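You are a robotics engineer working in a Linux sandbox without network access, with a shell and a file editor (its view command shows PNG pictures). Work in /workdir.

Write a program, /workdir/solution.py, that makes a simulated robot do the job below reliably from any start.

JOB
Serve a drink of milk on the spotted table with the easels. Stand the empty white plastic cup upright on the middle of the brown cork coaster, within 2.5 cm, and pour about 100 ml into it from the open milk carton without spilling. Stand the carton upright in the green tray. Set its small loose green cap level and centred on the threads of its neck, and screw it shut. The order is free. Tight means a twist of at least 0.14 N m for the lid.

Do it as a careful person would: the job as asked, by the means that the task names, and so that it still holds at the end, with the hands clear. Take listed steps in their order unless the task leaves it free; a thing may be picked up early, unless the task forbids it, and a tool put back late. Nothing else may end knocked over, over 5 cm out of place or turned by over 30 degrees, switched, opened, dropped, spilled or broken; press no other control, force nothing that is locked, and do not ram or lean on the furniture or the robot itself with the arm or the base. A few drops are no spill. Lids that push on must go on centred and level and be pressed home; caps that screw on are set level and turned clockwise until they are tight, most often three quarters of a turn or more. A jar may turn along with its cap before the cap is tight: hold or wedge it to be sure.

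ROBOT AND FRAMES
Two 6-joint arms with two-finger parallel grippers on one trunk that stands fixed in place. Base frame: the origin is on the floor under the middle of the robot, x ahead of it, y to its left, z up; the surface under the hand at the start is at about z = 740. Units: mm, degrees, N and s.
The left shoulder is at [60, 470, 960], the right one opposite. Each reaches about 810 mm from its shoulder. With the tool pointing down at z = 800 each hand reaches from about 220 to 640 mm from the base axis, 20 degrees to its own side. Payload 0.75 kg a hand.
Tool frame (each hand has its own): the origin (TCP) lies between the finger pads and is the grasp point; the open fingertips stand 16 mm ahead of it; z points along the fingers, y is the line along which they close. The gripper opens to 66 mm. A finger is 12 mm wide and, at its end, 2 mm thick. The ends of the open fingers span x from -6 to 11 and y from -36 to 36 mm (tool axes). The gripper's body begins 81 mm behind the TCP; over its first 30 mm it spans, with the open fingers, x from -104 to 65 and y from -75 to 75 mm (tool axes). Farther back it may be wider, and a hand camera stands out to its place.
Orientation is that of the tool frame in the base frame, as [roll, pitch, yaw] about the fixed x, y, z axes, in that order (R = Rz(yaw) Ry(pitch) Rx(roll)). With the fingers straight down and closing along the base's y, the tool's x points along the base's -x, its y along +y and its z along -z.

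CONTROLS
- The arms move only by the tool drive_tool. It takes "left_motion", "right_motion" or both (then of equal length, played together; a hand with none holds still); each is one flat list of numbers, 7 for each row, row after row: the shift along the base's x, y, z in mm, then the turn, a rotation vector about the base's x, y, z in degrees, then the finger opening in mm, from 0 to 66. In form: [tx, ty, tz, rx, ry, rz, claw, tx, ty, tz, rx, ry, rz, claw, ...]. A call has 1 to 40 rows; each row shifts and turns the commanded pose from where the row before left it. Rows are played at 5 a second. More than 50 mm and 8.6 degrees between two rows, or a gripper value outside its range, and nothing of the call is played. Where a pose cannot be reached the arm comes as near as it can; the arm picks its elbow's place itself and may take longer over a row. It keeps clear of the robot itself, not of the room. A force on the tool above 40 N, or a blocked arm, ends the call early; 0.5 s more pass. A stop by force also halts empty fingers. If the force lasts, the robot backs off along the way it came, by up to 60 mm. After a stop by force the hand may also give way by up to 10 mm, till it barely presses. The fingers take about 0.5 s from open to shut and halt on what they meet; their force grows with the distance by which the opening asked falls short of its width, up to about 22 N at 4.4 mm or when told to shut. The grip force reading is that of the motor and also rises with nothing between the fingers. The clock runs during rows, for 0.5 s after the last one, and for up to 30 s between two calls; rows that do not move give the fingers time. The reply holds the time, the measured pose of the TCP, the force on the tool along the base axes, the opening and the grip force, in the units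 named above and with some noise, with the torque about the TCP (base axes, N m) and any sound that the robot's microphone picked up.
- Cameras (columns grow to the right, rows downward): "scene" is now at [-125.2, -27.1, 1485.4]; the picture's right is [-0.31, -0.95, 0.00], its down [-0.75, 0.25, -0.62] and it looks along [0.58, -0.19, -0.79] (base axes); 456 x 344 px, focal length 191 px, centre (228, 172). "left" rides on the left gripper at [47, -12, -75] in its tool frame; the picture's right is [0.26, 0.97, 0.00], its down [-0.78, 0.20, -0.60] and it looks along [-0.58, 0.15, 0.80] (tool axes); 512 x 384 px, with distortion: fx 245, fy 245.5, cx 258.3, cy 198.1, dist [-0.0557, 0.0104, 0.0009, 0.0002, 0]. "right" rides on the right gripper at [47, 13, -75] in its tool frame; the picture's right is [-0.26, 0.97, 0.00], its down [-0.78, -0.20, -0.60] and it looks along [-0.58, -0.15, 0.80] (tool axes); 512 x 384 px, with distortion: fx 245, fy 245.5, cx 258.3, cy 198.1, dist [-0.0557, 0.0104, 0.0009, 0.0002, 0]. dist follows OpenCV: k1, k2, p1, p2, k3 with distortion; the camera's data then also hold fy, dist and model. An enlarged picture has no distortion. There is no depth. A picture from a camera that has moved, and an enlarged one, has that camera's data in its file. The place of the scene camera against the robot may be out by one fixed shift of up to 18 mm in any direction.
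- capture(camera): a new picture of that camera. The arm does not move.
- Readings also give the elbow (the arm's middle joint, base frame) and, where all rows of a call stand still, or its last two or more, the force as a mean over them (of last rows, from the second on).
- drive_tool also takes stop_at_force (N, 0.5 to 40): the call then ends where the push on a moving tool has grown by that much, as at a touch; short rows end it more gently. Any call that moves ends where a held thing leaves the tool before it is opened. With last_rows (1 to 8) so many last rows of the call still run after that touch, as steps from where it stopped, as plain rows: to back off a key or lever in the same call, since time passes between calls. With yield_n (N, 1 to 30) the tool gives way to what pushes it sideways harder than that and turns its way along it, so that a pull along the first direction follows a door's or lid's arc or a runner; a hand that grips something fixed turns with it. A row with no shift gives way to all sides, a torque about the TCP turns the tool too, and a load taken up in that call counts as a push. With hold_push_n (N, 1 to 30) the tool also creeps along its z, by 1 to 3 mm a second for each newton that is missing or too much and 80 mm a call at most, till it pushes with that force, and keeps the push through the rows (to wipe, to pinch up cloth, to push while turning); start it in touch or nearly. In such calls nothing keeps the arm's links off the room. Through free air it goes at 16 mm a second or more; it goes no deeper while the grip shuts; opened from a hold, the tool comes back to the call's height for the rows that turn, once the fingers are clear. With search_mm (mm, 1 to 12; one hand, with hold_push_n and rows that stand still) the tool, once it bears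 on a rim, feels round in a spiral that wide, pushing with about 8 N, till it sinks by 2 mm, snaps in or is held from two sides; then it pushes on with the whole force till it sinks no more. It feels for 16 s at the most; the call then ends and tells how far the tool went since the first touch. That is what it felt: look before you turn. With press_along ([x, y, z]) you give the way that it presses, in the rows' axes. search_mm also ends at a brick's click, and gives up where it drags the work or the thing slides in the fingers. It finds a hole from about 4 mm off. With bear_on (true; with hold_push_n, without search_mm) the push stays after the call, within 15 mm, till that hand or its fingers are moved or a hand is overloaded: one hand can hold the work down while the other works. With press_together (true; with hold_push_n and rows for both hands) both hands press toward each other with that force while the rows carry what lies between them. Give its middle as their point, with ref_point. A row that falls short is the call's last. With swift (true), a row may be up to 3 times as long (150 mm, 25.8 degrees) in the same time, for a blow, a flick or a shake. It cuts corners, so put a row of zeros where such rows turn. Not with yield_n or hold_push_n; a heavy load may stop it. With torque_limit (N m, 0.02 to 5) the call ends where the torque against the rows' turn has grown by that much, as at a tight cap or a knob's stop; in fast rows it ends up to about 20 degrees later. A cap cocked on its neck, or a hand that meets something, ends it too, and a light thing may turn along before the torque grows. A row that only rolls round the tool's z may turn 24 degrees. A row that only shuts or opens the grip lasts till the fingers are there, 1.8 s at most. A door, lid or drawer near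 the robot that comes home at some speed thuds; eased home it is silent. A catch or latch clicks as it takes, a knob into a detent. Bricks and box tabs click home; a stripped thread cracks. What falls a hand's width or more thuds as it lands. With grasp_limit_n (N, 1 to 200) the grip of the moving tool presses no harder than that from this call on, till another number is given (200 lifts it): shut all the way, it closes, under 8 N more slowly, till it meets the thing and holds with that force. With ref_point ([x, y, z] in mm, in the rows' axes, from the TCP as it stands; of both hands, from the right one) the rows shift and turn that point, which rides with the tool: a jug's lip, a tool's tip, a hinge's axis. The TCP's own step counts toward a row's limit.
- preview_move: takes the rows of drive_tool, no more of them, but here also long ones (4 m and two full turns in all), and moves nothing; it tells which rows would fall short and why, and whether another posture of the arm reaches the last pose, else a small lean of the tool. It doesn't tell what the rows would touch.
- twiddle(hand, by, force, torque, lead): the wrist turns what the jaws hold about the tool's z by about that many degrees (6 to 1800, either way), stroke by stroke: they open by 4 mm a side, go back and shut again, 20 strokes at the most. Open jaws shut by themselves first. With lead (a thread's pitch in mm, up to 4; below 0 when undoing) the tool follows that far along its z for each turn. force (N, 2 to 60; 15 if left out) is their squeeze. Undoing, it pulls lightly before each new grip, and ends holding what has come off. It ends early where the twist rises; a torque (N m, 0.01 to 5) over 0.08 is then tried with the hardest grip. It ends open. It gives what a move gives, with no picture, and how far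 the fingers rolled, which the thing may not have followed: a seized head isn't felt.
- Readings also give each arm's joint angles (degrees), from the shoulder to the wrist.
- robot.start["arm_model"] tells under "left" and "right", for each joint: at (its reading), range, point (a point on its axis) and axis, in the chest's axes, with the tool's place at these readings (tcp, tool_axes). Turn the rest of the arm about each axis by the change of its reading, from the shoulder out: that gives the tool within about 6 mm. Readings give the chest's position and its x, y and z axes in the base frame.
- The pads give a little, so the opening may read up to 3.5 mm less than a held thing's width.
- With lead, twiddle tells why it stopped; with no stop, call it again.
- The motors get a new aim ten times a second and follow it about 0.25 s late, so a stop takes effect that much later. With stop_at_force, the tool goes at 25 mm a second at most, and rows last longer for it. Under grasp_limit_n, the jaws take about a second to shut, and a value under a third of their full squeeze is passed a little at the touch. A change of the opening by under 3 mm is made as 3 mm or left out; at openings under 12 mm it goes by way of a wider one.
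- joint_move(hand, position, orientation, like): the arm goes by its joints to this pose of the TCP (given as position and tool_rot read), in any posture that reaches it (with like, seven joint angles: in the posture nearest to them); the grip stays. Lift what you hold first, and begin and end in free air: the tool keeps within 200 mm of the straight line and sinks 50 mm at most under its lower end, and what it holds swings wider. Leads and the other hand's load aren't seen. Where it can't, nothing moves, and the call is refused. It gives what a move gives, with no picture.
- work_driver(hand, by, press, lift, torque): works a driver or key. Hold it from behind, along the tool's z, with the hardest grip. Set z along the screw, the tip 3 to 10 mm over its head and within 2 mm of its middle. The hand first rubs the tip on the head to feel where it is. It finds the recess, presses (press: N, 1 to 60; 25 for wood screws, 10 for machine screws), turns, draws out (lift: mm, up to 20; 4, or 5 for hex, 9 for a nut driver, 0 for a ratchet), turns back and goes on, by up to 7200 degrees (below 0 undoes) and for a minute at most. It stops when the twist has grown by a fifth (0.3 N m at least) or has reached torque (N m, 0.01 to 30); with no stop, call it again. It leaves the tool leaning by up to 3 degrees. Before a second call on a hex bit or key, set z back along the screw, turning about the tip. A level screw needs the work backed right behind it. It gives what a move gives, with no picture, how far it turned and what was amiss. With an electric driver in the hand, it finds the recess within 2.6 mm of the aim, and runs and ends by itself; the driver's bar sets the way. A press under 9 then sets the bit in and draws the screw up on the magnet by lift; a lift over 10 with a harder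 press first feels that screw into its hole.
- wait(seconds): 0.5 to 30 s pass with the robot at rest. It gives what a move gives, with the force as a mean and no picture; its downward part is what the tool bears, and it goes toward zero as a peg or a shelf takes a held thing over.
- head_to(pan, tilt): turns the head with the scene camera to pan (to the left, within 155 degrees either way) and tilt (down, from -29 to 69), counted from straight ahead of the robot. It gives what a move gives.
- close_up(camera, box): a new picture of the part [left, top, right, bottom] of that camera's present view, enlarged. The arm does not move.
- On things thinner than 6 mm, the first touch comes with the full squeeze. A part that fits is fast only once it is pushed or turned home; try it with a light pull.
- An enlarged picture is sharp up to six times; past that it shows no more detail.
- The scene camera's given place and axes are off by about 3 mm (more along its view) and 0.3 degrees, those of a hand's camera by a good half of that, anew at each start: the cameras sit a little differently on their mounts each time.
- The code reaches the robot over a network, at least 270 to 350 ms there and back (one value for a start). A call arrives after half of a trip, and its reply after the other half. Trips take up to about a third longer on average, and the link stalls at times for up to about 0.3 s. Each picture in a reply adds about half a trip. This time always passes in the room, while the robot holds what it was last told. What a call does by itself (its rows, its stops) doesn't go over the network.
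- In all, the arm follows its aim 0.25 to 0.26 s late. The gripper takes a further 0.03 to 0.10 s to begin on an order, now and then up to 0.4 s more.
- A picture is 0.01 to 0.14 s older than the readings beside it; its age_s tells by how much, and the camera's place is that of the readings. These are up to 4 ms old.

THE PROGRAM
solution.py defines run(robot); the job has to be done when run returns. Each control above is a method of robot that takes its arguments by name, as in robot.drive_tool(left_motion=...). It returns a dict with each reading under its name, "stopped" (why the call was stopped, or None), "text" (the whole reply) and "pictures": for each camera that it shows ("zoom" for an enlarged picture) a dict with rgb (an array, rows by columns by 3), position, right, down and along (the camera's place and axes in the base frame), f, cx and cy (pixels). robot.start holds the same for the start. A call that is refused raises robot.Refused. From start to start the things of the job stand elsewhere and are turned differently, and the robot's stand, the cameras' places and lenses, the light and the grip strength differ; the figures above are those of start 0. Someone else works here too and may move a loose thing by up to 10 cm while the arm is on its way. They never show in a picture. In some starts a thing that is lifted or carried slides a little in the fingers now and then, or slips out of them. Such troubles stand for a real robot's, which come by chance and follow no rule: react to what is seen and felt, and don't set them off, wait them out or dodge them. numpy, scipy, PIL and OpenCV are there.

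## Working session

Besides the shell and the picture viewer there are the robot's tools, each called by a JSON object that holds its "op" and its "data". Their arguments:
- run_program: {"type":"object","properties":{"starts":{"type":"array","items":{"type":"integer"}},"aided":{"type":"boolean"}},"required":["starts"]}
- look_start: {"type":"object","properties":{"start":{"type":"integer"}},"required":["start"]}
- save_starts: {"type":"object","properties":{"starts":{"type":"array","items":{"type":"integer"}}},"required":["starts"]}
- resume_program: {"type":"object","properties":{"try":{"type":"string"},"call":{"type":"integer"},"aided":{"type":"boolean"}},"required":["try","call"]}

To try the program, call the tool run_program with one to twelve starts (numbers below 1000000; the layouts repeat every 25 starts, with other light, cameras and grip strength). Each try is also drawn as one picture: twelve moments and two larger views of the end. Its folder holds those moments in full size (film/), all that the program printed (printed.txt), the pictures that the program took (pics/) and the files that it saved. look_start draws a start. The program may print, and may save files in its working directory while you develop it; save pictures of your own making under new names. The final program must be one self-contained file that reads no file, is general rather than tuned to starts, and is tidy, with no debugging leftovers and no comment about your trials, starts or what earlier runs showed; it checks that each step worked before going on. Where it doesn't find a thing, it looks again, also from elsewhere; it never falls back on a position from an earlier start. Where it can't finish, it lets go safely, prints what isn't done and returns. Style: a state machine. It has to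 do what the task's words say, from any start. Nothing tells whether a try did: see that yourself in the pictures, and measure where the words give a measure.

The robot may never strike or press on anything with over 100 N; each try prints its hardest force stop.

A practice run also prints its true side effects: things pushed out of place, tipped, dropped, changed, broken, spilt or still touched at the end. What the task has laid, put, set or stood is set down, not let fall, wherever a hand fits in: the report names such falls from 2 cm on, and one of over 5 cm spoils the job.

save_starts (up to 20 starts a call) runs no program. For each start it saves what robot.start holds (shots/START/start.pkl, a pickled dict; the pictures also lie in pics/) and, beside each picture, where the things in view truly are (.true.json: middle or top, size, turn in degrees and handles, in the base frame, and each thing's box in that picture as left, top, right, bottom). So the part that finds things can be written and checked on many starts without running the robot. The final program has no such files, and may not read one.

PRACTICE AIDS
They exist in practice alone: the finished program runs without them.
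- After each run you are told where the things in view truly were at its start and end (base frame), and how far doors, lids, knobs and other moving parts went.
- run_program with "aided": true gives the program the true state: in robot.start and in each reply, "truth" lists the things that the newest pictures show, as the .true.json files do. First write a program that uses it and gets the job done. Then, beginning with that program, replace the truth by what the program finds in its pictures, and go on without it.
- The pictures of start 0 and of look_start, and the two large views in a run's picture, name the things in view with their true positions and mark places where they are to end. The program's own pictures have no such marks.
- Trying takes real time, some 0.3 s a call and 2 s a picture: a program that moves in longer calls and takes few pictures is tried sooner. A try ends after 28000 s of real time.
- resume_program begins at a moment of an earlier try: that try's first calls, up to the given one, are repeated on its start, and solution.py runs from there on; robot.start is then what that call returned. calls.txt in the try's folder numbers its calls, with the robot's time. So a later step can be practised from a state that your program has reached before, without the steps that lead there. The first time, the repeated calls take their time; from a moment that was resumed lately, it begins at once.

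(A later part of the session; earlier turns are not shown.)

```bash
cd /workdir && cat src/70_job.py src/45_milk.py
```

```text
# ---------------------------------------------------------------- the job

class Job(Hands):
    """The state machine. Each state is a method that returns the next one; `choose` goes by what is seen."""

    DRINK, ENOUGH, TIGHT = 100.0, 92.0, 0.22

    def __init__(self, robot):
        super().__init__(robot)
        self.gauge = self.goal = None
        self.milk = self.cup_share = self.streamed_at = self.turned = 0.0
        self.staged = self.served = self.seated = self.shut = False

    def work(self):
        state, visits = self.begin, Counter()
        while state and visits[state] < (60 if state in (self.choose, self.survey, self.recover) else 8):
            visits[state] += 1
            try:
                state = state()
            except Exception as trouble:
                print(f"{state.__name__}: {trouble}")
                visits[state] += 11 * (state in (self.survey, self.recover))
                state = self.recover
        self.wind_up()

    def off_centre(self):
        return length((self.at[CUP].p - self.at[COASTER].p)[:2])

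    def holding(self, kind):
        return next((arm for arm in self.arms if arm.load and arm.load.grasp.kind is kind), None)

    def supported(self, arm):
        """Whether a hand's load would stay where it is without the hand."""
        return arm.load.grasp.kind in self.at or arm.load.grasp.kind is CAP and self.seated

    # ---- finding out what is to do

    def begin(self):
        """Ties cameras and arms to the cloth, clears the view, and maps the furniture."""
        pictures = self.robot.start["pictures"]
        if self.scene is None and self.cloth.locate([View(pictures["scene"])], 1.0, 14):
            for arm in self.arms:
                arm.sight(pictures[arm.side], self.cloth)
        for arm in self.arms:
            arm.jump(arm.chain.solve(aimed(self.PARKING[arm.side], 0, 90), arm.q))
        self.robot.head_to(pan=0, tilt=50)
        self.scene = View(self.robot.capture(camera="scene")["pictures"]["scene"])
        views = self.overview()
        located = self.cloth.locate(views, 1.0, 17)
        if located is None:
            raise Trouble("the spotted table is not in view")
        self.scene = self.scene.placed(located[0])
        views = [view.placed(located[0]) for view in views]
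        for arm in self.arms:
            self.sight(arm)
        self.furniture = Room()
        self.furniture.put_robot(find_platform(views[0]))
        self.search(CARTON, views)
        for number, easel in enumerate(find_easels(views, self.hiders(CUP, arms=False))):
            self.furniture.put_easel(number, *easel)
        for kind in KINDS[1:]:
            self.search(kind, views)
        for kind in KINDS:
            if kind not in self.at:
                self.look_round(kind)
        return self.choose

    def survey(self):
        """Finds all things anew that no hand holds."""
        self.park()
        held = [arm.load.grasp.kind for arm in self.arms if arm.load]
        for kind in KINDS:
            if kind not in held and not (kind is CAP and self.find_cap_on_neck()) and not self.find(kind):
                self.at.pop(kind, None)
                self.look_round(kind)
        return self.choose

    def find_cap_on_neck(self):
        """Looks whether the cap, once it has left the table, sits on the neck."""
        if CARTON in self.at and (self.seated or CAP not in self.at):
            self.at.pop(CAP, None)
            self.seated = shows_cap(self.zoom_on(CARTON, self.at[CARTON]), self.at[CARTON])
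            self.shut &= self.seated
            if self.seated and not self.shut:
                self.at[CAP] = standing(*self.at[CARTON].apply((NECK_TOP - 6) * UP))
        return self.seated

    def choose(self):
        cup_placed = CUP in self.at and self.off_centre() < (22 if self.milk else 14)
        cup_ready = cup_placed or self.milk > 0
        carton_placed = CARTON in self.at and in_tray(self.at[TRAY], self.at[CARTON], 2)
        arm, has_cap = self.holding(CARTON), self.holding(CAP)
        if self.holding(CUP):
            return self.set_cup
        if arm and (self.goal or not self.served and (arm.slipping or not cup_ready)):
            return self.put_carton_down()
        if not self.served:
            if arm:
                return self.pour
            return self.stage_carton if not self.staged else self.take_carton if cup_ready else self.take_cup
        if not (self.seated or has_cap):
            return self.take_cap
        if arm:
            if not carton_placed:
                return self.stand_carton
            if self.shut:
                return self.let_go
            return self.take_cap if not has_cap else self.screw_cap if self.seated else self.seat_cap
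        if not self.shut:
            return self.take_carton
        if not cup_placed:
            return self.take_cup
        return None if carton_placed else self.store_carton

    def put_carton_down(self):
        return self.let_go if CARTON in self.at else self.set_carton

    def recover(self):
        """Frees the hands whose loads are gone or need no hand, and takes a loose cap out of the carton's way."""
        for arm in self.arms[::-1]:
            arm.read(self.robot.wait(seconds=0.5))
            if not arm.holds or self.supported(arm):
                arm.slack = arm.unloaded_slack = np.zeros(6)
                self.release(arm)
            elif arm.load.grasp.kind is CAP:
                self.carry_to(arm, waiting_places(self.at[TRAY]))
        return self.survey if self.furniture else self.begin

    # ---- moving the carton: that clears the cup's way, and turns the carton for the pouring hand

    def stage_carton(self):
        """Moves the carton if that makes it easier to move the cup and to pour."""
        room, cup = self.room, self.at[CUP] if self.milk else self.at[COASTER].at_height(TABLE + COASTER_HEIGHT)
        plans = [plan_serving(room, self.right, [self.at[CARTON]], cup, self.scene)]
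        if self.off_centre() > 14 and not self.milk:
            plans.append(self.plan_cup())
        merit = min(plan[0] if plan else 0 for plan in plans) - 5 * (min(map(self.in_sight, (CUP, COASTER))) < 0.8)
        move = merit < GOOD and plan_staging(room, self.free(), self.at, cup, self.scene)
        if move and move[0] > merit + 2:
            return self.move_carton(move)
        self.staged = True
        return self.choose if merit > LEAST else self.store_carton

    def store_carton(self):
        move = plan_storing(self.room, self.free(), self.at)
        if move is None:
            raise Trouble("no way to move the carton")
        return self.move_carton(move)

    def move_carton(self, move):
        _, pick, self.goal = move
        self.take(pick)
        return self.set_carton

    def free_places(self, load, goal=None):
        """Where a load can be put: at its goal or else where it came from; failing that, in the tray or near by."""
        kind, room = load.grasp.kind, self.room.changed(load.grasp.kind)
        places = [goal or load.origin, *islice(tray_spots(self.at[TRAY], 360), 0, None, 13),
                  *(load.origin.shifted(shift).at_height(TABLE) for shift in circle(90, 0, 8))]
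        return [place for place in places if room.floor_gap(place.apply(surface(kind))) > 4]

    def set_carton(self):
        arm = self.holding(CARTON)
        goal = self.carry_to(arm, self.free_places(arm.load, self.goal))
        self.still_there(TRAY)
        self.set_down(arm, goal)
        self.staged = True
        return self.let_go

    # ---- the cup

    def cup_goals(self, cup):
        return [standing(*self.at[COASTER].p[:2], TABLE + COASTER_HEIGHT, cup.yaw + swivel) for swivel in (0, -40, 40)]

    def plan_cup(self):
        grasps = FULL_CUP_GRASPS if self.milk else EMPTY_CUP_GRASPS
        return plan_move(self.room, plan_picks(self.room, self.free(), self.at[CUP], grasps), self.cup_goals)

    def take_cup(self):
        move = self.plan_cup()
        if (move is None or move[0] < FAIR) and not in_tray(self.at[TRAY], self.at[CARTON]):
            return self.store_carton
        if move is None:
            raise Trouble("no way to move the cup")
        self.take(move[1])
        return self.set_cup

    def set_cup(self):
        arm = self.holding(CUP)
        self.find(COASTER)
        goal = self.carry_to(arm, self.cup_goals(arm.carried))
        self.still_there(COASTER)
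        self.set_down(arm, goal)
        return self.let_go

    # ---- the milk

    def take_carton(self):
        """Takes the carton by its sides: to pour from it, or to hold it while it is capped."""
        room, carton = self.room, self.at[CARTON]
        if self.served:
            picks = plan_picks(room, [self.right], carton, SIDE_GRASPS)[:4]
            plan = best_of(((min(pick.merit, self.capping_prospect(pick)), pick) for pick in picks), FAIR)
        else:
            plan = plan_serving(room, self.right, [carton], self.at[CUP], self.scene)
        if plan is None:
            return self.stage_carton
        self.goal = None
        self.take(plan[1])
        return self.choose

    def capping_prospect(self, pick):
        if in_tray(self.at[TRAY], pick.pose, 2):
            return capping_merit(self.room, self.arms, pick.pose, pick.at)
        plan = plan_standing(self.room, self.arms, self.at[TRAY], pick.at, pick.grasp, pick.grasp.tool, self.other(self.right))
        return plan[0] if plan else 0

    def pour(self):
        arm, room = self.right, self.room.changed(CARTON)
        cup, hold = self.at[CUP], arm.load.hold
        way = plan_way_to_pour(room, arm, arm.q, hold, cup, plan_pours(room, arm, hold, cup, self.scene))
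        if way is None:
            self.staged = False
            return self.put_carton_down()
        _, pour, carry = way
        self.carry(arm, carry)
        if not arm.slipping:
            if not self.still_there(CUP):
                raise Trouble("the cup is not to be seen")
            try:
                self.fill(pour)
            except CupGone as trouble:
                print(f"pour: {trouble}")
                self.goal = arm.load.origin
            finally:
                if arm.holds:
                    arm.go(*[spout(cup, pour, tilt) @ arm.load.hold for tilt in (FIRST_TILT, READY_TILT)], speed=0.6)
        return self.choose

    def watch_cup(self, view, least):
        """Follows the cup's small shifts under the stream; raises unless the `least` share of it shows in its place."""
        cup, share = CUP.fit(self.at[CUP], [view], hiders=[CARTON.corners(self.right.carried, 3)])
        if share < least or share > 0.35 and length(cup.p - self.at[CUP].p) > 8:
            raise CupGone("the cup has left its place")
        self.at[CUP], self.cup_share = cup if share > 0.35 else self.at[CUP], share

    def tilt_to(self, pour, tilt, speed=0.4):
        """Tilts the carton over the cup and looks: where the cup is, how the carton lies in the hand, and what the milk does."""
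        arm = self.right
        same_view = abs(tilt - arm.carried.tilt) < 4
        arm.go(spout(self.at[CUP], pour, tilt) @ arm.load.hold, speed=speed)
        view = self.zoom(self.at[CUP].p + 95 * UP, 66)
        self.watch_cup(view, max(0.68 * self.cup_share * same_view, 0.25) * (tilt > READY_TILT))
        self.check_load(arm)
        self.check_carton(arm, view)
        cup, carton = self.at[CUP], arm.carried
        neck = carton.apply(np.r_[circle(20, CARTON_TOP - 2), circle(16, NECK_TOP + 4)])
        if shows_stream(cup, view, [CARTON.corners(carton, 6), neck, *arm.hulls()]):
            self.streamed_at = arm.time
        hiders = [CARTON.corners(carton, 3), *arm.hulls()]
        if tilt <= READY_TILT and not self.milk:
            self.gauge = Gauge(cup, view, hiders)
        return self.gauge.read(cup, view, hiders)

    def fill(self, pour):
        """Tilts on by steps, stops ahead of the mark, and reads the level at rest.

        Once milk runs, the steps are small enough for a thin stream: a thick one shakes the light cup.
        """
        tilt, step, flow = FIRST_TILT, 0.0, 0.0
        self.milk = self.tilt_to(pour, READY_TILT) or self.milk
        for _ in range(260):
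            since = self.right.time
            seen = self.tilt_to(pour, tilt)
            span = self.right.time - since
            if self.milk:
                surprise = np.clip(seen - self.milk - flow * span, -10, 20) if seen else 0.0
                self.milk, flow = self.milk + flow * span + 0.7 * surprise, max(flow + 0.3 * surprise / span, 0)
            else:
                self.milk, flow = seen, 8 * step * (seen > 0)
            dry = tilt >= LAST_TILT and flow < 0.5
            if self.milk + (0.5 + span / 2) * flow > self.DRINK or dry:
                levels = [self.tilt_to(pour, tilt - back, speed=1.0) for back in (14, 11, 8)]
                self.milk = np.median([level for level in levels if level] or seen)
                self.served = self.milk > self.ENOUGH or dry
                if self.served:
                    return
            else:
                running = flow > 0.7 or self.right.time - self.streamed_at < 2.5 * span
                step = 0.15 if running else 0.9 if tilt < LEVEL_TILT else 0.4
                tilt = min(tilt + step, LAST_TILT)
        raise Trouble("the cup does not fill")

    def stand_carton(self):
        arm = self.right
        if self.left.load:
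            self.carry_to(self.left, waiting_places(self.at[TRAY]))
        self.find(TRAY)
        plan = plan_standing(self.room, self.arms, self.at[TRAY], arm.q, arm.load.grasp, arm.load.hold, self.other(arm))
        if plan is None:
            return self.put_carton_down()
        self.carry(arm, plan[1])
        self.still_there(TRAY)
        self.set_down(arm, plan[2])
        if not self.find(CARTON):
            self.release(arm)
            raise Trouble("the carton does not stand as it should")
        return self.choose

    # ---- the cap

    def take_cap(self):
        """Takes the cap where it sits on the neck, or from the table before the carton crowds it."""
        if not self.seated and not self.find(CAP):
            raise Trouble("the cap is not to be seen")
        picks = plan_picks(self.room, [self.left], self.at[CAP], CAP_GRASPS)
        if self.seated:
            plan = best_of((pick.merit, pick) for pick in picks)
        else:
            plan = plan_move(self.room, picks, lambda _: waiting_places(self.at[TRAY])[::2], self.other(self.left))
        if plan is None:
            raise Trouble("no way to take the cap")
        self.take(plan[1])
        return self.choose

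    def measure_cap(self):
        """Sees cap and neck from two sides; returns the shift that would lay the cap's rim on the neck's."""
        arm = self.left
        views = [self.sight(arm), self.zoom_on(CARTON, self.at[CARTON].shifted(20 * UP))]
        cap, share = CAP.fit(arm.carried, views, (4, 4, 4, 0.5, 0.5, 0))
        carton, carton_share = CARTON.fit(self.at[CARTON], views, (4, 4, 4, 1, 1, 2), hiders=[CAP.corners(cap)])
        if share < 0.3 or carton_share < 0.3:
            raise Trouble("cap and neck are not both to be seen")
        arm.load, self.at[CARTON] = arm.load._replace(hold=cap.inverse() @ arm.pose), carton
        return carton.apply(NECK_TOP * UP) - cap.p

    def seat_cap(self):
        """Lays the cap on the threads: it has to come to rest below the neck's rim."""
        arm = self.left
        self.find(CARTON)
        self.carry_to(arm, over_neck(self.at[CARTON]))
        level = aimed((0, 0, 0), arm.carried.yaw, 90).R
        for _ in range(4):
            for height in (12, 4):
                arm.go(Pose(self.measure_cap() + arm.pose.p + height * UP, level), speed=0.3, within=0.8)
            arm.lower(9, 3.0)
            miss = self.measure_cap()
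            if miss[2] > 2.5 and length(miss[:2]) < 3:
                self.seated, self.turned = True, 0.0
                return self.screw_cap
            arm.go(arm.pose.shifted(14 * UP), speed=0.3)
        raise Trouble("the cap does not go onto the threads")

    def regrip_cap(self):
        """Takes the seated cap anew, at the full depth and with the wrist turned back."""
        arm = self.left
        arm.relax()
        arm.grip(arm.load.grasp.opening - 6)
        arm.roll(min(arm.read_q[5] - 90, 0))
        if arm.slide > 1.5:
            arm.go(arm.pose.shifted(-arm.slide * UP), speed=0.2, within=0.8)
            arm.load = arm.load._replace(hold=arm.load.grasp.tool)
        arm.grip(0, arm.load.grasp.force)

    def screw_cap(self):
        """Turns the cap until its twist says tight twice running. One that binds at once is cocked, and is set anew."""
        arm, twists = self.left, [0.0, 0.0]
        self.at.pop(CAP, None)
        while min(twists[-2:]) < self.TIGHT and twists[-1] < 1.7 * self.TIGHT:
            if self.turned > 900 or not arm.holds:
                self.seated = False
                raise Trouble("the cap does not get tight")
            travel = arm.read_q[5] - arm.chain.low[5] - 12
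            if travel < 10 or arm.slipping:
                self.regrip_cap()
            else:
                step = min(travel, 45 if self.turned < 180 and twists[-1] < 0.1 else 12 if twists[-1] < 0.18 else 7)
                arm.roll(step)
                self.turned += step
                twists.append(arm.twist)
        if self.turned < 130:
            arm.roll(-self.turned - 30)
            self.seated = False
            raise Trouble("the cap is cocked")
        self.shut = True
        return self.let_go

    # ---- the end

    def let_go(self):
        for arm in self.arms[::-1]:
            if arm.load and self.supported(arm):
                arm.relax()
                self.release(arm)
        self.goal = None
        return self.survey

    def wind_up(self):
        """Puts down what is still held, and tells what is not done."""
        for arm in sorted(self.arms, key=lambda arm: arm.holds and not self.supported(arm)):
            try:
                if arm.holds and not self.supported(arm):
                    self.set_down(arm, self.carry_to(arm, self.free_places(arm.load)))
                self.release(arm)
                self.hover(arm, self.PARKING[arm.side])
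            except Exception as trouble:
                print(f"the {arm.side} hand could not be freed: {trouble}")
        known = self.at.keys()
        done = {"the cup is not on the coaster": {CUP, COASTER} <= known and self.off_centre() < 25,
                f"the cup holds only {self.milk:.0f} ml": self.milk > self.ENOUGH,
                "the carton is not in the tray": {CARTON, TRAY} <= known and in_tray(self.at[TRAY], self.at[CARTON]),
                "the cap is not screwed on": self.shut}
        missing = [words for words, true in done.items() if not true]
        print("Not done: " + "; ".join(missing) if missing else f"Done: {self.milk:.0f} ml served, carton shut and in the tray.")


def run(robot):
    Job(robot).work()


# ---------------------------------------------------------------- the milk in the cup

def wall_radius(height):
    return 22.0 + 12.0 * height / CUP_HEIGHT


def volume_at(level):
    """Millilitres that fill the cup to a height above its foot."""
    floor = 2.0
    low, high = wall_radius(floor), wall_radius(level)
    return np.pi / 3000 * max(level - floor, 0) * (low ** 2 + low * high + high ** 2)


def far_wall(cup, eye, heights):
    """Points on the part of the inner wall that faces the eye, in rows of equal height."""
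    angles = np.radians(heading_of(cup.p - eye) + np.linspace(-40, 40, 41))
    radii = wall_radius(heights)[:, None]
    return cup.p + np.stack([radii * np.cos(angles), radii * np.sin(angles), heights[:, None] + 0 * angles], -1)


def lit(view, light, margin):
    """Where a map of brightness stays clear of the black hand."""
    return ndimage.binary_erosion(light > logs(np.percentile(view.rgb, 90) / 3), margin, border_value=1)


def shows_stream(cup, view, hiders):
    """Whether falling milk, a thin bright line, crosses the cup's mouth."""
    colour, points, _ = view.from_above(cup.p - 36, cup.p + 36, cup.p[2] + CUP_HEIGHT, 0.75)
    light = cv2.GaussianBlur(logs(colour).mean(-1), (0, 0), 0.8)
    seen = (length((points - cup.p)[..., :2]) < CUP_RADIUS - 5) & ~hidden(view, points, hiders) & lit(view, light, disc(6))
    return np.sum(cv2.morphologyEx(light, cv2.MORPH_TOPHAT, disc(4))[seen] > 0.09) > 5


class Gauge:
    """Reads the milk's level on the cup's far wall: an edge, bright below, that the empty cup did not have."""

    HEIGHTS = np.arange(76, 2, -0.5)

    def __init__(self, cup, view, hiders):
        self.empty, self.seen = self.unroll(cup, view, hiders)

    def unroll(self, cup, view, hiders):
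        """The wall's brightness by height and angle, and where it is in sight."""
        eye = view.pose.p
        wall = far_wall(cup, eye, self.HEIGHTS)
        pixels = view.project(wall)
        at_rim = view.on_level(pixels, cup.p[2] + CUP_HEIGHT)
        light = logs(view.sample(pixels)).mean(-1)
        seen = (length((at_rim - cup.p)[..., :2]) < CUP_RADIUS - 2.5) & ~hidden(view, wall, hiders) & lit(view, light, np.ones((5, 3)))
        return cv2.GaussianBlur(light, (0, 0), 1.5), seen

    def read(self, cup, view, hiders):
        """Millilitres in the cup; 0 while no level shows."""
        light, seen = self.unroll(cup, view, hiders)
        rise = light[6:] - light[:-6] - np.maximum(self.empty[6:] - self.empty[:-6], 0) * (self.seen[6:] & self.seen[:-6])
        rise = np.ma.masked_array(rise, ~(seen[6:] & seen[:-6]))
        edge = np.where(rise.count(1) >= 10, np.ma.median(rise, 1).filled(0), 0)
        row = np.argmax(edge)
        return volume_at(self.HEIGHTS[row + 3]) if edge[row] > 0.07 else 0.0
```

```bash
cd /workdir && cat src/50_plan.py src/40_room.py
```

```text
# ---------------------------------------------------------------- planning

class Grasp:
    """A way to hold a thing: the tool's pose and the way out in the thing's frame, and what the fingers do.

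    On the way in, the hand's camera looks at `shape` before it goes to each of the `stops`: a part
    of the way, and how exactly to stand there. A thing that slides by more than `give` is taken anew.
    """

    def __init__(self, kind, tool, way, opening, force, widths, penalty, stops, shape=None):
        self.kind, self.tool, self.way = kind, tool, np.array(way, float)
        self.stops, self.shape, self.depth_doubt = stops, shape or kind, 2.0 * (kind is CARTON)
        self.give, self.sway = {CARTON: (14.0, 2.0), CUP: (16.0, 1.2), CAP: (3.5, 0.5)}[kind]
        self.opening, self.force, self.widths, self.penalty = opening, force, widths, penalty
        self.before = tool.shifted(way)

    def holds(self, opening):
        return self.widths[0] < opening < self.widths[1]


def rim_grasps(height):
    """Pinches of the cup's wall, leaning with it."""
    grasps = []
    for side, pitch, flipped in product((1, -1), (80, 70), (True, False)):
        tool = Pose((-3, side * wall_radius(height), height), turn([-side * 6.5, 0, 0]) @ aimed((0, 0, 0), 0, pitch, flipped).R)
        penalty = 0.6 * (80 - pitch) + 2 * (not flipped)
        grasps.append(Grasp(CUP, tool, -58 * tool.R[:, 2], 32, 14, (0.8, 12), penalty, ((0.6, 2.5), (0, None))))
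    return grasps


TOP_GRASPS = [Grasp(CARTON, aimed((0, 0, 165), 0, pitch, flipped), (0, 0, 65), 66, 200, (56, 62.2),
                    0.12 * abs(pitch - 75) + 1.5 * (not flipped), ((0.85, None), (0.75, 0.9), (0.45, None), (0, None)))
              for pitch, flipped in product((72, 88, 55, 38), (True, False))]
SIDE_GRASPS = [Grasp(CARTON, aimed((-7, 0, 97), 0, pitch), (-62, 0, 15), 66, 200, (56, 62.2), 0.1 * pitch, ((1, 1.3), (0.65, None), (0, None)), CARTON_BODY)
               for pitch in (5, 17, 29)]
EMPTY_CUP_GRASPS, FULL_CUP_GRASPS = rim_grasps(67), rim_grasps(73)
CAP_GRASPS = [Grasp(CAP, aimed((0, 0, 17.5), 0, 90), (0, 0, 40), 44, 19, (24, 30), 0, ((0.4, 1.2), (0, 1.2)))]

Load = namedtuple("Load", "grasp hold origin")
Pick = namedtuple("Pick", "merit arm grasp pose before at")
Slide = namedtuple("Slide", "merit poses end")
Carry = namedtuple("Carry", "merit slide poses end")
Pour = namedtuple("Pour", "merit bonus heading side ready")

READY_TILT, FIRST_TILT, LEVEL_TILT, LAST_TILT = 66.0, 77.0, 91.0, 110.0
CAP_HEADINGS = (15, -10, 40)
BENDS = [(0, 0.5), (70, 0.5), (-70, 0.5), (0, 0.15), (0, 0.85), (140, 0.5), (-140, 0.5)]
CARTON_SKIN = np.concatenate([np.linspace(a, b, 12) for z in (0, *range(112, 193, 8))
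                              for a, b in zip(rectangle(45, 30.5, z), np.roll(rectangle(45, 30.5, z), 1, 0))])


def best_of(options, enough=GOOD):
    """The first option that is good enough, else the best that will do at all, else None."""
    best = None
    for option in options:
        if option is not None and option[0] > (best[0] if best else LEAST):
            best = option
            if option[0] >= enough:
                break
    return best


def plan_picks(room, arms, pose, grasps):
    """All ways to take a thing where it stands, the best first. `pose` in each is turned to suit the grasp."""
    kind, picks = grasps[0].kind, []
    near = kind.name, "neck", "coaster", "carton" if pose.p[2] > TABLE + CARTON_TOP else "table"
    for arm, grasp, yaw in product(arms, grasps, range(0, 360, 20 if kind.round else 180)):
        thing = pose @ Pose(R=about_z(yaw))
        for q in arm.postures(thing @ grasp.before):
            path = arm.line(q, thing @ grasp.tool, step=24)
            merit = room.merit(arm, path, grasp.opening, near=near)
            if merit > LEAST:
                picks.append(Pick(merit, arm, grasp, thing, q, path[-1]))
    return sorted(picks, key=lambda pick: pick.grasp.penalty - pick.merit - 0.03 * pick.arm.ease(pick.at))


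def lifting(arm, q):
    """How easily the arm lifts the carton from a posture."""
    rise = arm.line(q, arm.tool(q).shifted(45 * UP), step=24)
    return arm.reserve(rise + [rise[-1] - (0, 1, 0, 0, 0, 0)]) if rise else -np.inf


def plan_slide(room, arm, q, load, other):
    """How to draw a carton that stands too far out over the table, until the arm can lift it; or None."""
    start = arm.tool(q)

    def ways():
        yield Slide(lifting(arm, q), [], q)
        for distance, swerve in product((35, 70, 105), (0, 25, -25, 50, -50)):
            end = start.shifted(distance * about_z(heading_of(arm.chain.shoulder - start.p) + swerve)[:, 0] + 3 * UP)
            path = arm.line(q, end, step=24)
            if path:
                skin = [arm.tool(stop).apply(load) for stop in (path[len(path) // 2], path[-1])]
                yield Slide(min(room.merit(arm, path, 60, near=("table",), other=other), room.floor_gap(np.concatenate(skin)),
                                arm.reserve(path, lifted=False), lifting(arm, path[-1])), [end], path[-1])

    return best_of(ways(), FAIR)


def plan_carry(room, arm, q, kind, hold, goal, other=None):
    """A low, clear way for a held thing to a goal pose; `hold` is the tool's pose in the thing's frame.

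    Where it can, the heavy carton goes so high that it would clear the tray's wall after a slide in the fingers.
    """
    load, slide = hold.local(surface(kind)), Slide(AMPLE, [], q)
    if kind is CARTON and arm.tool(q).apply(load)[:, 2].min() < TABLE + 15:
        slide = plan_slide(room, arm, q, load, other)
        if slide is None:
            return None
    ends = arm.tool(slide.end), goal @ hold
    across = np.cross(UP, ends[1].p - ends[0].p)
    across /= max(length(across), 1e-9)
    had = room.gaps(arm, [slide.end], 60, load, near=("table", "coaster"))[0]
    safe = (kind is CARTON) * (40 + min(CARTON_TOP - hold.p[2], 60))

    def ways():
        for height in sorted((22, 45, 72, 108, 150, 228), key=lambda height: (height < safe, abs(height - safe))):
            high, over = (end.shifted(max(0, TABLE + height - end.apply(load)[:, 2].min()) * UP) for end in ends)
            rise = arm.line(slide.end, high, step=24)
            for bend, turned in BENDS if rise and arm.postures(over) else ():
                middle = Pose((high.p + over.p) / 2 + bend * across, high.towards(over, turned).R)
                way = arm.line(rise[-1], middle, over, step=24)
                merit = room.merit(arm, way, 60, load, other=other, had=had)
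                fall = merit > LEAST and arm.line(way[-1], ends[1], step=24)
                if fall:
                    merit = min(merit, slide.merit, room.merit(arm, rise + fall, 60, near=("table", "coaster"), other=other),
                                arm.reserve(rise + way + fall) if kind is CARTON else AMPLE)
                    yield Carry(merit, slide.poses, [high, middle, over], fall[-1])

    return best_of(ways(), min(GOOD + 2, slide.merit))


def in_tray(tray, carton, margin=0.0):
    return bool(np.all(np.abs(tray.local(CARTON.corners(carton))[:, :2]) < np.array([100, 80]) - margin))


def tray_spots(tray, most_yaw=105):
    """Poses for the carton that leave room to the tray's walls."""
    for yaw, x, y in product(range(0, most_yaw + 1, 15), (0, -18, 18, -36, 36), (0, -15, 15, -30, 30)):
        spot = standing(*(tray.p[:2] + (x, y)), TABLE + TRAY_FLOOR, yaw)
        if in_tray(tray, spot, 12):
            yield spot


def table_spots(room, at):
    """Poses for the carton on the table between tray and coaster, out of the cup's way."""
    room, skin = room.changed(CARTON), surface(CARTON)
    across = np.linspace(at[TRAY].p, at[COASTER].p, 21)[8:15, :2]
    for yaw, x in product(range(0, 106, 15), (0, -30, 30, -60, 60, -90, 90, -120)):
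        spots = [standing(*(place + (x, 0)), TABLE, yaw) for place in across]
        spots = [spot for spot in spots if room.floor_gap(spot.apply(skin)) > GOOD - 2 and length((spot.p - at[CUP].p)[:2]) > 130]
        yield from spots[:1] + spots[2:][-1:]


def spout(cup, pour, tilt):
    """The tilted carton's pose: its lip over the cup, its body just clear of the rim and well above the table."""
    R = about_z(pour.heading) @ about_y(tilt) @ about_z(-pour.side)
    lip = LIP_RADIUS * about_z(pour.side)[:, 0] + NECK_TOP * UP
    pose = Pose(cup.p - 8 * about_z(pour.heading)[:, 0] - R @ lip, R)
    points = pose.apply(CARTON_SKIN) - cup.p
    off_rim = np.maximum(length(points[:, :2]) - CUP_RADIUS - 6, 0)
    return pose.shifted(max(np.max(CUP_HEIGHT + 10 - 1.5 * off_rim - points[:, 2]), 70 - points[:, 2].min()) * UP)


def shadowed(eye, points, balls):
    """Which points have a ball in their line of sight."""
    return np.any(length(np.cross(balls[:, None, :3] - eye, unit(points - eye))) < balls[:, 3:] + 3, 0)


def plan_pours(room, arm, hold, cup, scene):
    """All ways to tilt the carton over the cup with the milk's level in view, the best first.

    The bonus goes to a short fall of the milk, and to a carton whose top the scene camera sees.
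    """
    load, eye, pours = hold.local(surface(CARTON)), scene.pose.p, []
    wall = far_wall(cup, eye, np.array([35.0, 52.0])).reshape(-1, 3)
    for heading, side in product(range(40, 290, 10), (90, -90, 75, -75, 60, -60)):
        pour = Pour(0, 0, heading, side, None)
        for q in arm.postures(spout(cup, pour, READY_TILT) @ hold):
            poses = [spout(cup, pour, tilt) for tilt in (FIRST_TILT, 92, LAST_TILT)]
            blocked = np.any([hidden(scene, wall, [CARTON.corners(pose, 4)]) for pose in poses], 0)
            path = arm.line(q, *[pose @ hold for pose in poses], step=24) if blocked.mean() < 0.4 else None
            merit = room.merit(arm, path, 60, load, near=("cup",))
            if merit > LEAST:
                balls = np.concatenate([arm.balls(stop, 60) for stop in (path[-1], path[-4])])
                blocked |= shadowed(eye, wall, balls)
                top = poses[1].apply(circle(30, CARTON_TOP, 12))
                seen = (1 - shadowed(eye, top, balls).mean()) * (poses[1].R[:, 2] @ unit(eye - top[0]) > 0.12)
                fall = poses[1].apply(NECK_TOP * UP)[2] - LIP_RADIUS - cup.p[2] - CUP_HEIGHT
                pours.append(Pour(min(merit, arm.reserve(path + path[::-1]), AMPLE - 45 * blocked.mean()),
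                                  0.2 * (56 - fall) + 2.5 * seen, heading, side, q))
    return sorted((pour for pour in pours if pour.merit > LEAST), key=lambda pour: -worth(pour, AMPLE) - 0.02 * pour.merit)


def worth(pour, merit):
    return min(pour.merit, merit, GOOD) + pour.bonus


def plan_way_to_pour(room, arm, q, hold, cup, pours):
    """The best of the pours that the carton can be carried to from posture q, as (merit, pour, carry), or None."""
    def ways():
        for pour in [pour for pour in pours if pour.ready[4] * q[4] > 0][:5]:
            carry = plan_carry(room, arm, q, CARTON, hold, spout(cup, pour, READY_TILT))
            if carry and np.abs(carry.end - pour.ready).max() < 5:
                yield worth(pour, carry.merit), pour, carry

    return best_of(ways())


def plan_serving(room, arm, spots, cup, scene, reach=lambda spot: (AMPLE,)):
    """A side pick of the carton, at one of the spots, that leads to a pour: (merit, pick, how it gets there), or None."""
    empty = room.changed(CARTON).changed(CUP, cup)
    pours = {grasp: plan_pours(empty, arm, grasp.tool, cup, scene) for grasp in SIDE_GRASPS}

    def promise(pick):
        return min(pick.merit, max((worth(pour, AMPLE) for pour in pours[pick.grasp] if pour.ready[4] * pick.at[4] > 0), default=0))

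    def ways():
        picks = [pick for spot in spots for pick in plan_picks(empty.changed(CARTON, spot), [arm], spot, SIDE_GRASPS) if promise(pick)]
        for pick in sorted(picks, key=lambda pick: pick.grasp.penalty - min(promise(pick), lifting(arm, pick.at)) - 0.03 * arm.ease(pick.at))[:60]:
            move = reach(pick.pose)
            if move:
                way = plan_way_to_pour(empty, arm, pick.at, pick.grasp.tool, cup, pours[pick.grasp])
                yield way and (min(pick.merit, move[0], way[1].merit, way[2].merit), pick, move)

    return best_of(islice(ways(), 15))


def plan_move(room, picks, goals, other=None):
    """The best pick and the goal to which it carries a thing, as (merit, pick, goal), or None."""
    def ways():
        for pick in picks:
            arm, grasp, empty = pick.arm, pick.grasp, room.changed(pick.grasp.kind)
            for goal in goals(pick.pose):
                for q in arm.postures(goal @ grasp.before):
                    merit = q[4] * pick.at[4] > 0 and empty.merit(arm, arm.line(q, goal @ grasp.tool, step=24), near=("table", "coaster"))
                    if merit > LEAST:
                        carry = plan_carry(empty, arm, pick.at, grasp.kind, grasp.tool, goal, other)
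                        yield carry and (min(pick.merit, carry.merit, merit), pick, goal)

    return best_of(islice(ways(), 8))


def carton_picks(room, arms, pose):
    """The ways to take the carton and move it, best from above."""
    picks = plan_picks(room, arms, pose, TOP_GRASPS) + plan_picks(room, arms, pose, SIDE_GRASPS)
    merits = {id(pick): plan_slide(room.changed(CARTON), pick.arm, pick.at, pick.grasp.tool.local(surface(CARTON)), None) for pick in picks}
    return sorted((pick for pick in picks if merits[id(pick)]), key=lambda pick: -min(merits[id(pick)].merit, pick.merit, GOOD))


def either_way(spots):
    return [spot @ Pose(R=about_z(yaw)) for spot in spots for yaw in (0, 180)]


def plan_staging(room, arms, at, cup, scene):
    """A move of the carton to where the right hand can take it to pour: (merit, pick, goal), or None."""
    picks = carton_picks(room, arms, at[CARTON])
    plans = (plan_serving(room, arms[0], spots, cup, scene, lambda spot: plan_move(room, picks, lambda _: either_way([spot])))
             for spots in (tray_spots(at[TRAY]), table_spots(room, at)))
    serving = best_of(plans, FAIR + 2)
    return serving and (serving[0], *serving[2][1:])


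def plan_storing(room, arms, at):
    """Any move of the carton into the tray: (merit, pick, goal), or None."""
    spots = either_way(tray_spots(at[TRAY], 165))
    return plan_move(room, carton_picks(room, arms, at[CARTON]), lambda pose: sorted(spots, key=lambda spot: abs(wrap(spot.yaw - pose.yaw)))[::5])


def over_neck(carton):
    """Poses for the cap from which it goes straight down onto the neck."""
    return [standing(*carton.apply((NECK_TOP + 20) * UP), heading) for heading in CAP_HEADINGS]


def waiting_places(tray):
    """Poses in which the cap waits, beside the tray, while the carton is stood there."""
    return [standing(*(tray.p + offset), heading) for offset in ((-20, 200, 275), (20, 150, 310)) for heading in CAP_HEADINGS]


def capping_merit(room, arms, carton, q):
    """How much room the left hand has to turn the cap while the right one holds the carton in posture q."""
    right, left = arms
    above = left.postures(over_neck(carton)[0] @ CAP_GRASPS[0].tool)
    if not above:
        return -np.inf
    seated = left.chain.solve(left.chain.tool(above[0]).shifted(-25 * UP), above[0])
    rolls = [np.r_[seated[:5], roll] for roll in range(-180, 180, 20)]
    return min(room.gaps(left, rolls, 38, near=("carton", "neck"), other=right.balls(q, 60)).min(), 2 * left.ease(above[0]))


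def plan_standing(room, arms, tray, start, grasp, hold, other):
    """A carry of the carton from the posture `start` to where in the tray it can be capped: (merit, carry, spot), or None."""
    right, room, stands = arms[0], room.changed(CARTON), []
    for spot in tray_spots(tray):
        there = room.changed(CARTON, spot)
        for q in right.postures(spot @ hold):
            merit = there.merit(right, right.line(q, (spot @ hold).shifted(spot.R @ grasp.way), step=24), near=("carton", "table"))
            if merit > LEAST and q[4] * start[4] > 0:
                merit = min(merit, capping_merit(there, arms, spot, q), right.reserve([q, q]), GOOD + 6)
                stands.append((merit + 0.03 * right.ease(q), merit, spot))
    stands = sorted((stand for stand in stands if stand[1] > LEAST), key=lambda stand: -stand[0])[:12]
    ways = ((merit, plan_carry(room, right, start, CARTON, hold, spot, other), spot) for _, merit, spot in stands)
    return best_of((carry and (min(merit, carry.merit), carry, spot) for merit, carry, spot in ways),
                   min(GOOD, max((stand[1] for stand in stands), default=0)) - 2)


# ---------------------------------------------------------------- the room

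AMPLE, GOOD, FAIR, LEAST = 25.0, 14.0, 9.0, 2.0


class Room:
    """What the arms must keep clear of, as boxes with rounded upright edges; from `edge` on there is surely table."""

    def __init__(self):
        self.edge, self.brink = np.inf, None
        self.boxes = {"table": (Pose((600, 0, TABLE - 200)), (900, 2000, 200), 0)}

    def put_robot(self, front):
        """The robot's own body. Its platform hides the table's near edge from the scene camera, as far as the `brink`."""
        self.boxes["platform"] = (Pose((front - 300, 0, PLATFORM - 200)), (301, 700, 201), 0)
        self.boxes["head"] = (Pose((front - 335, 0, 1480)), (130, 130, 130), 130)
        self.brink = rectangle(40, 700, PLATFORM) + (front - 38, 0, 0)

    def put(self, kind, pose):
        self.edge = min(self.edge, kind.corners(pose)[:, 0].min())
        if kind is TRAY:
            for x, y in ((1, 0), (-1, 0), (0, 1), (0, -1)):
                self.boxes[f"tray {x} {y}"] = (pose @ Pose((98 * x, 78 * y, 12.5)), (2 if x else 100, 2 if y else 80, 12.5), 0)
        else:
            self.boxes[kind.name] = (pose @ Pose((0, 0, kind.half[2])), kind.half, kind.half[0] * kind.round)
        if kind is CARTON:
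            self.boxes["neck"] = (pose @ Pose((0, 0, CARTON_TOP)), (12, 12, NECK_TOP - CARTON_TOP), 12)

    def changed(self, kind, pose=None):
        """A copy of the room with one thing elsewhere, or gone."""
        room = copy.copy(self)
        room.boxes = {name: box for name, box in self.boxes.items() if name not in (kind.name, "neck" * (kind is CARTON))}
        if pose is not None:
            room.put(kind, pose)
        return room

    def put_easel(self, number, front, low, high):
        """A ledge with the frame behind it, a board that leans back from it, and a picture on the board."""
        middle, half = (low + high) / 2, (high - low) / 2
        board = Pose((front + 13, middle, TABLE + 25), about_y(34))
        self.boxes[f"frame {number}"] = (Pose((front + 170, middle, TABLE + 25)), (168, half, 28), 0)
        self.boxes[f"board {number}"] = (board @ Pose((25, 0, 190)), (25, half, 190), 0)
        self.boxes[f"picture {number}"] = (board @ Pose((0, np.sign(middle) * 85, 225)), (19, half, 225), 0)

    def distances(self, balls, names):
        """How far each ball is from each of the named boxes."""
        poses, halves, rounds = zip(*(self.boxes[name] for name in names))
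        rounds = np.array(rounds, float)[:, None]
        local = np.einsum("bnj,bji->bni", balls[:, :3] - np.array([pose.p for pose in poses])[:, None],
                          np.array([pose.R for pose in poses]))
        out = np.abs(local) - np.array(halves, float)[:, None]
        flat = out[..., :2] + rounds[..., None]
        out = np.stack([length(np.maximum(flat, 0)) + np.minimum(flat.max(-1), 0) - rounds, out[..., 2]], -1)
        return length(np.maximum(out, 0)) + np.minimum(out.max(-1), 0) - balls[:, 3]

    def vacant(self, points):
        """Which points on the table have no furniture on them."""
        balls = np.c_[points.reshape(-1, 3)[:, :2], np.tile((TABLE + 5, 0), (points.size // 3, 1))]
        return (self.distances(balls, list(self.boxes)).min(0) > 0).reshape(points.shape[:-1])

    def floor_gap(self, points):
        """How far points just above the table are from all that stands on it, and from its edge."""
        names = [name for name in self.boxes if name != "table"]
        return min(self.distances(np.c_[points, np.zeros(len(points))], names).min(), points[:, 0].min() - self.edge + GOOD + 20)

    def gaps(self, arm, path, opening=66.0, load=None, near=(), other=None):
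        """Least distance, at each posture of a path, to the boxes and to the `other` arm's balls.

        The fingers and the load may come `near` the named boxes.
        """
        names = list(self.boxes)
        balls = np.array([arm.balls(q, opening) for q in path])
        exempt = np.arange(balls.shape[1]) < 2 * len(arm.FINGER)
        if load is not None:
            carried = np.array([np.c_[arm.tool(q).apply(load), np.zeros(len(load))] for q in path])
            balls, exempt = np.concatenate([balls, carried], 1), np.r_[exempt, [True] * len(load)]
        gaps = self.distances(balls.reshape(-1, 4), names).reshape(len(names), len(path), -1)
        least = np.where((np.isin(names, near)[:, None] & exempt)[:, None], np.inf, gaps).min((0, 2))
        if other is not None:
            ours = balls[:, :, None]
            least = np.minimum(least, (length(ours[..., :3] - other[:, :3]) - ours[..., 3] - other[:, 3]).min((1, 2)) - 10)
        return least

    def merit(self, arm, path, *args, had=np.inf, **options):
        """How much room a path leaves, to things and to the arm's limits, in mm. Its start needs no more than it `had`."""
        if path is None:
            return -np.inf
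        gaps = self.gaps(arm, path, *args, **options)
        return min(gaps[int(gaps[0] > had - 6):].min(), 2 * arm.ease(path), AMPLE)

    def route(self, arm, goal, other, margin=30.0):
        """Postures, joined by straight joint moves, that take an empty hand to the goal posture; or None.

        Two trees grow from the ends towards random postures and each other. Near the ends, less room is asked.
        """
        ends = np.array([arm.q, goal])
        room_at_ends = self.gaps(arm, ends, arm.claw, other=other) - 2
        tools = np.array([arm.tool(q).p for q in ends])

        def reach(start, end):
            """The part of a straight move that is free."""
            path = np.linspace(start, end, int(np.abs(end - start).max() / 2.5) + 2)
            away = length(np.array([arm.tool(q).p for q in path])[:, None] - tools)
            need = np.minimum(margin, (room_at_ends + 0.12 * away).min(1))
            blocked = np.r_[False, self.gaps(arm, path[1:], arm.claw, other=other) < need[1:], True]
            return path[np.argmax(blocked) - 1], not blocked[:-1].any()

        def grow(tree, target):
            branch = min(tree, key=lambda branch: length((branch[-1] - target) * (3, 3, 2, 1, 1, 0.5)))
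            end, arrived = reach(branch[-1], target)
            tree.append(branch + [end])
            return arrived

        random = np.random.default_rng(0)
        low = np.maximum(ends.min(0) - (20, 40, 40, 20, 20, 20), arm.chain.low + arm.MARGIN)
        high = np.minimum(ends.max(0) + (20, 5, 10, 20, 20, 20), arm.chain.high - 5)
        trees = [[[q]] for q in ends]
        for attempt in range(500):
            ours, theirs = trees[attempt % 2], trees[1 - attempt % 2]
            if attempt:
                grow(ours, ours[0][0] + random.uniform(0.2, 1) * (random.uniform(low, high) - ours[0][0]))
            if grow(theirs, ours[-1][-1]):
                break
        else:
            return None
        stops, route = trees[0][-1] + trees[1][-1][-2::-1], [ends[0]]
        while len(stops) > 1:
            stops = stops[next((i for i in range(len(stops) - 1, 1, -1) if reach(stops[0], stops[i])[1]), 1):]
            route.append(stops[0])
        for part, joints, i in product((1, 0.5, 0.5, 0.3), ([2], [1], [0], [3, 4, 5]), range(1, len(route) - 1)):
            tighter = route[i].copy()
            tighter[joints] += part * ((route[i - 1] + route[i + 1]) / 2 - route[i])[joints]
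            if reach(route[i - 1], tighter)[1] and reach(tighter, route[i + 1])[1]:
                route[i] = tighter
        return route[1:]


def surface(kind):
    """Points that stand for a carried thing."""
    half_x, half_y, half_z = kind.half
    if kind.round:
        return np.r_[circle(half_x, 2 * half_z, 12), circle(0.7 * half_x, 0, 8)]
    ring = np.r_[rectangle(half_x, half_y), rectangle(half_x / 3, half_y), [[half_x, 0, 0], [-half_x, 0, 0]]]
    return np.concatenate([ring + z * UP for z in np.linspace(0, 2 * half_z, 8)])
```

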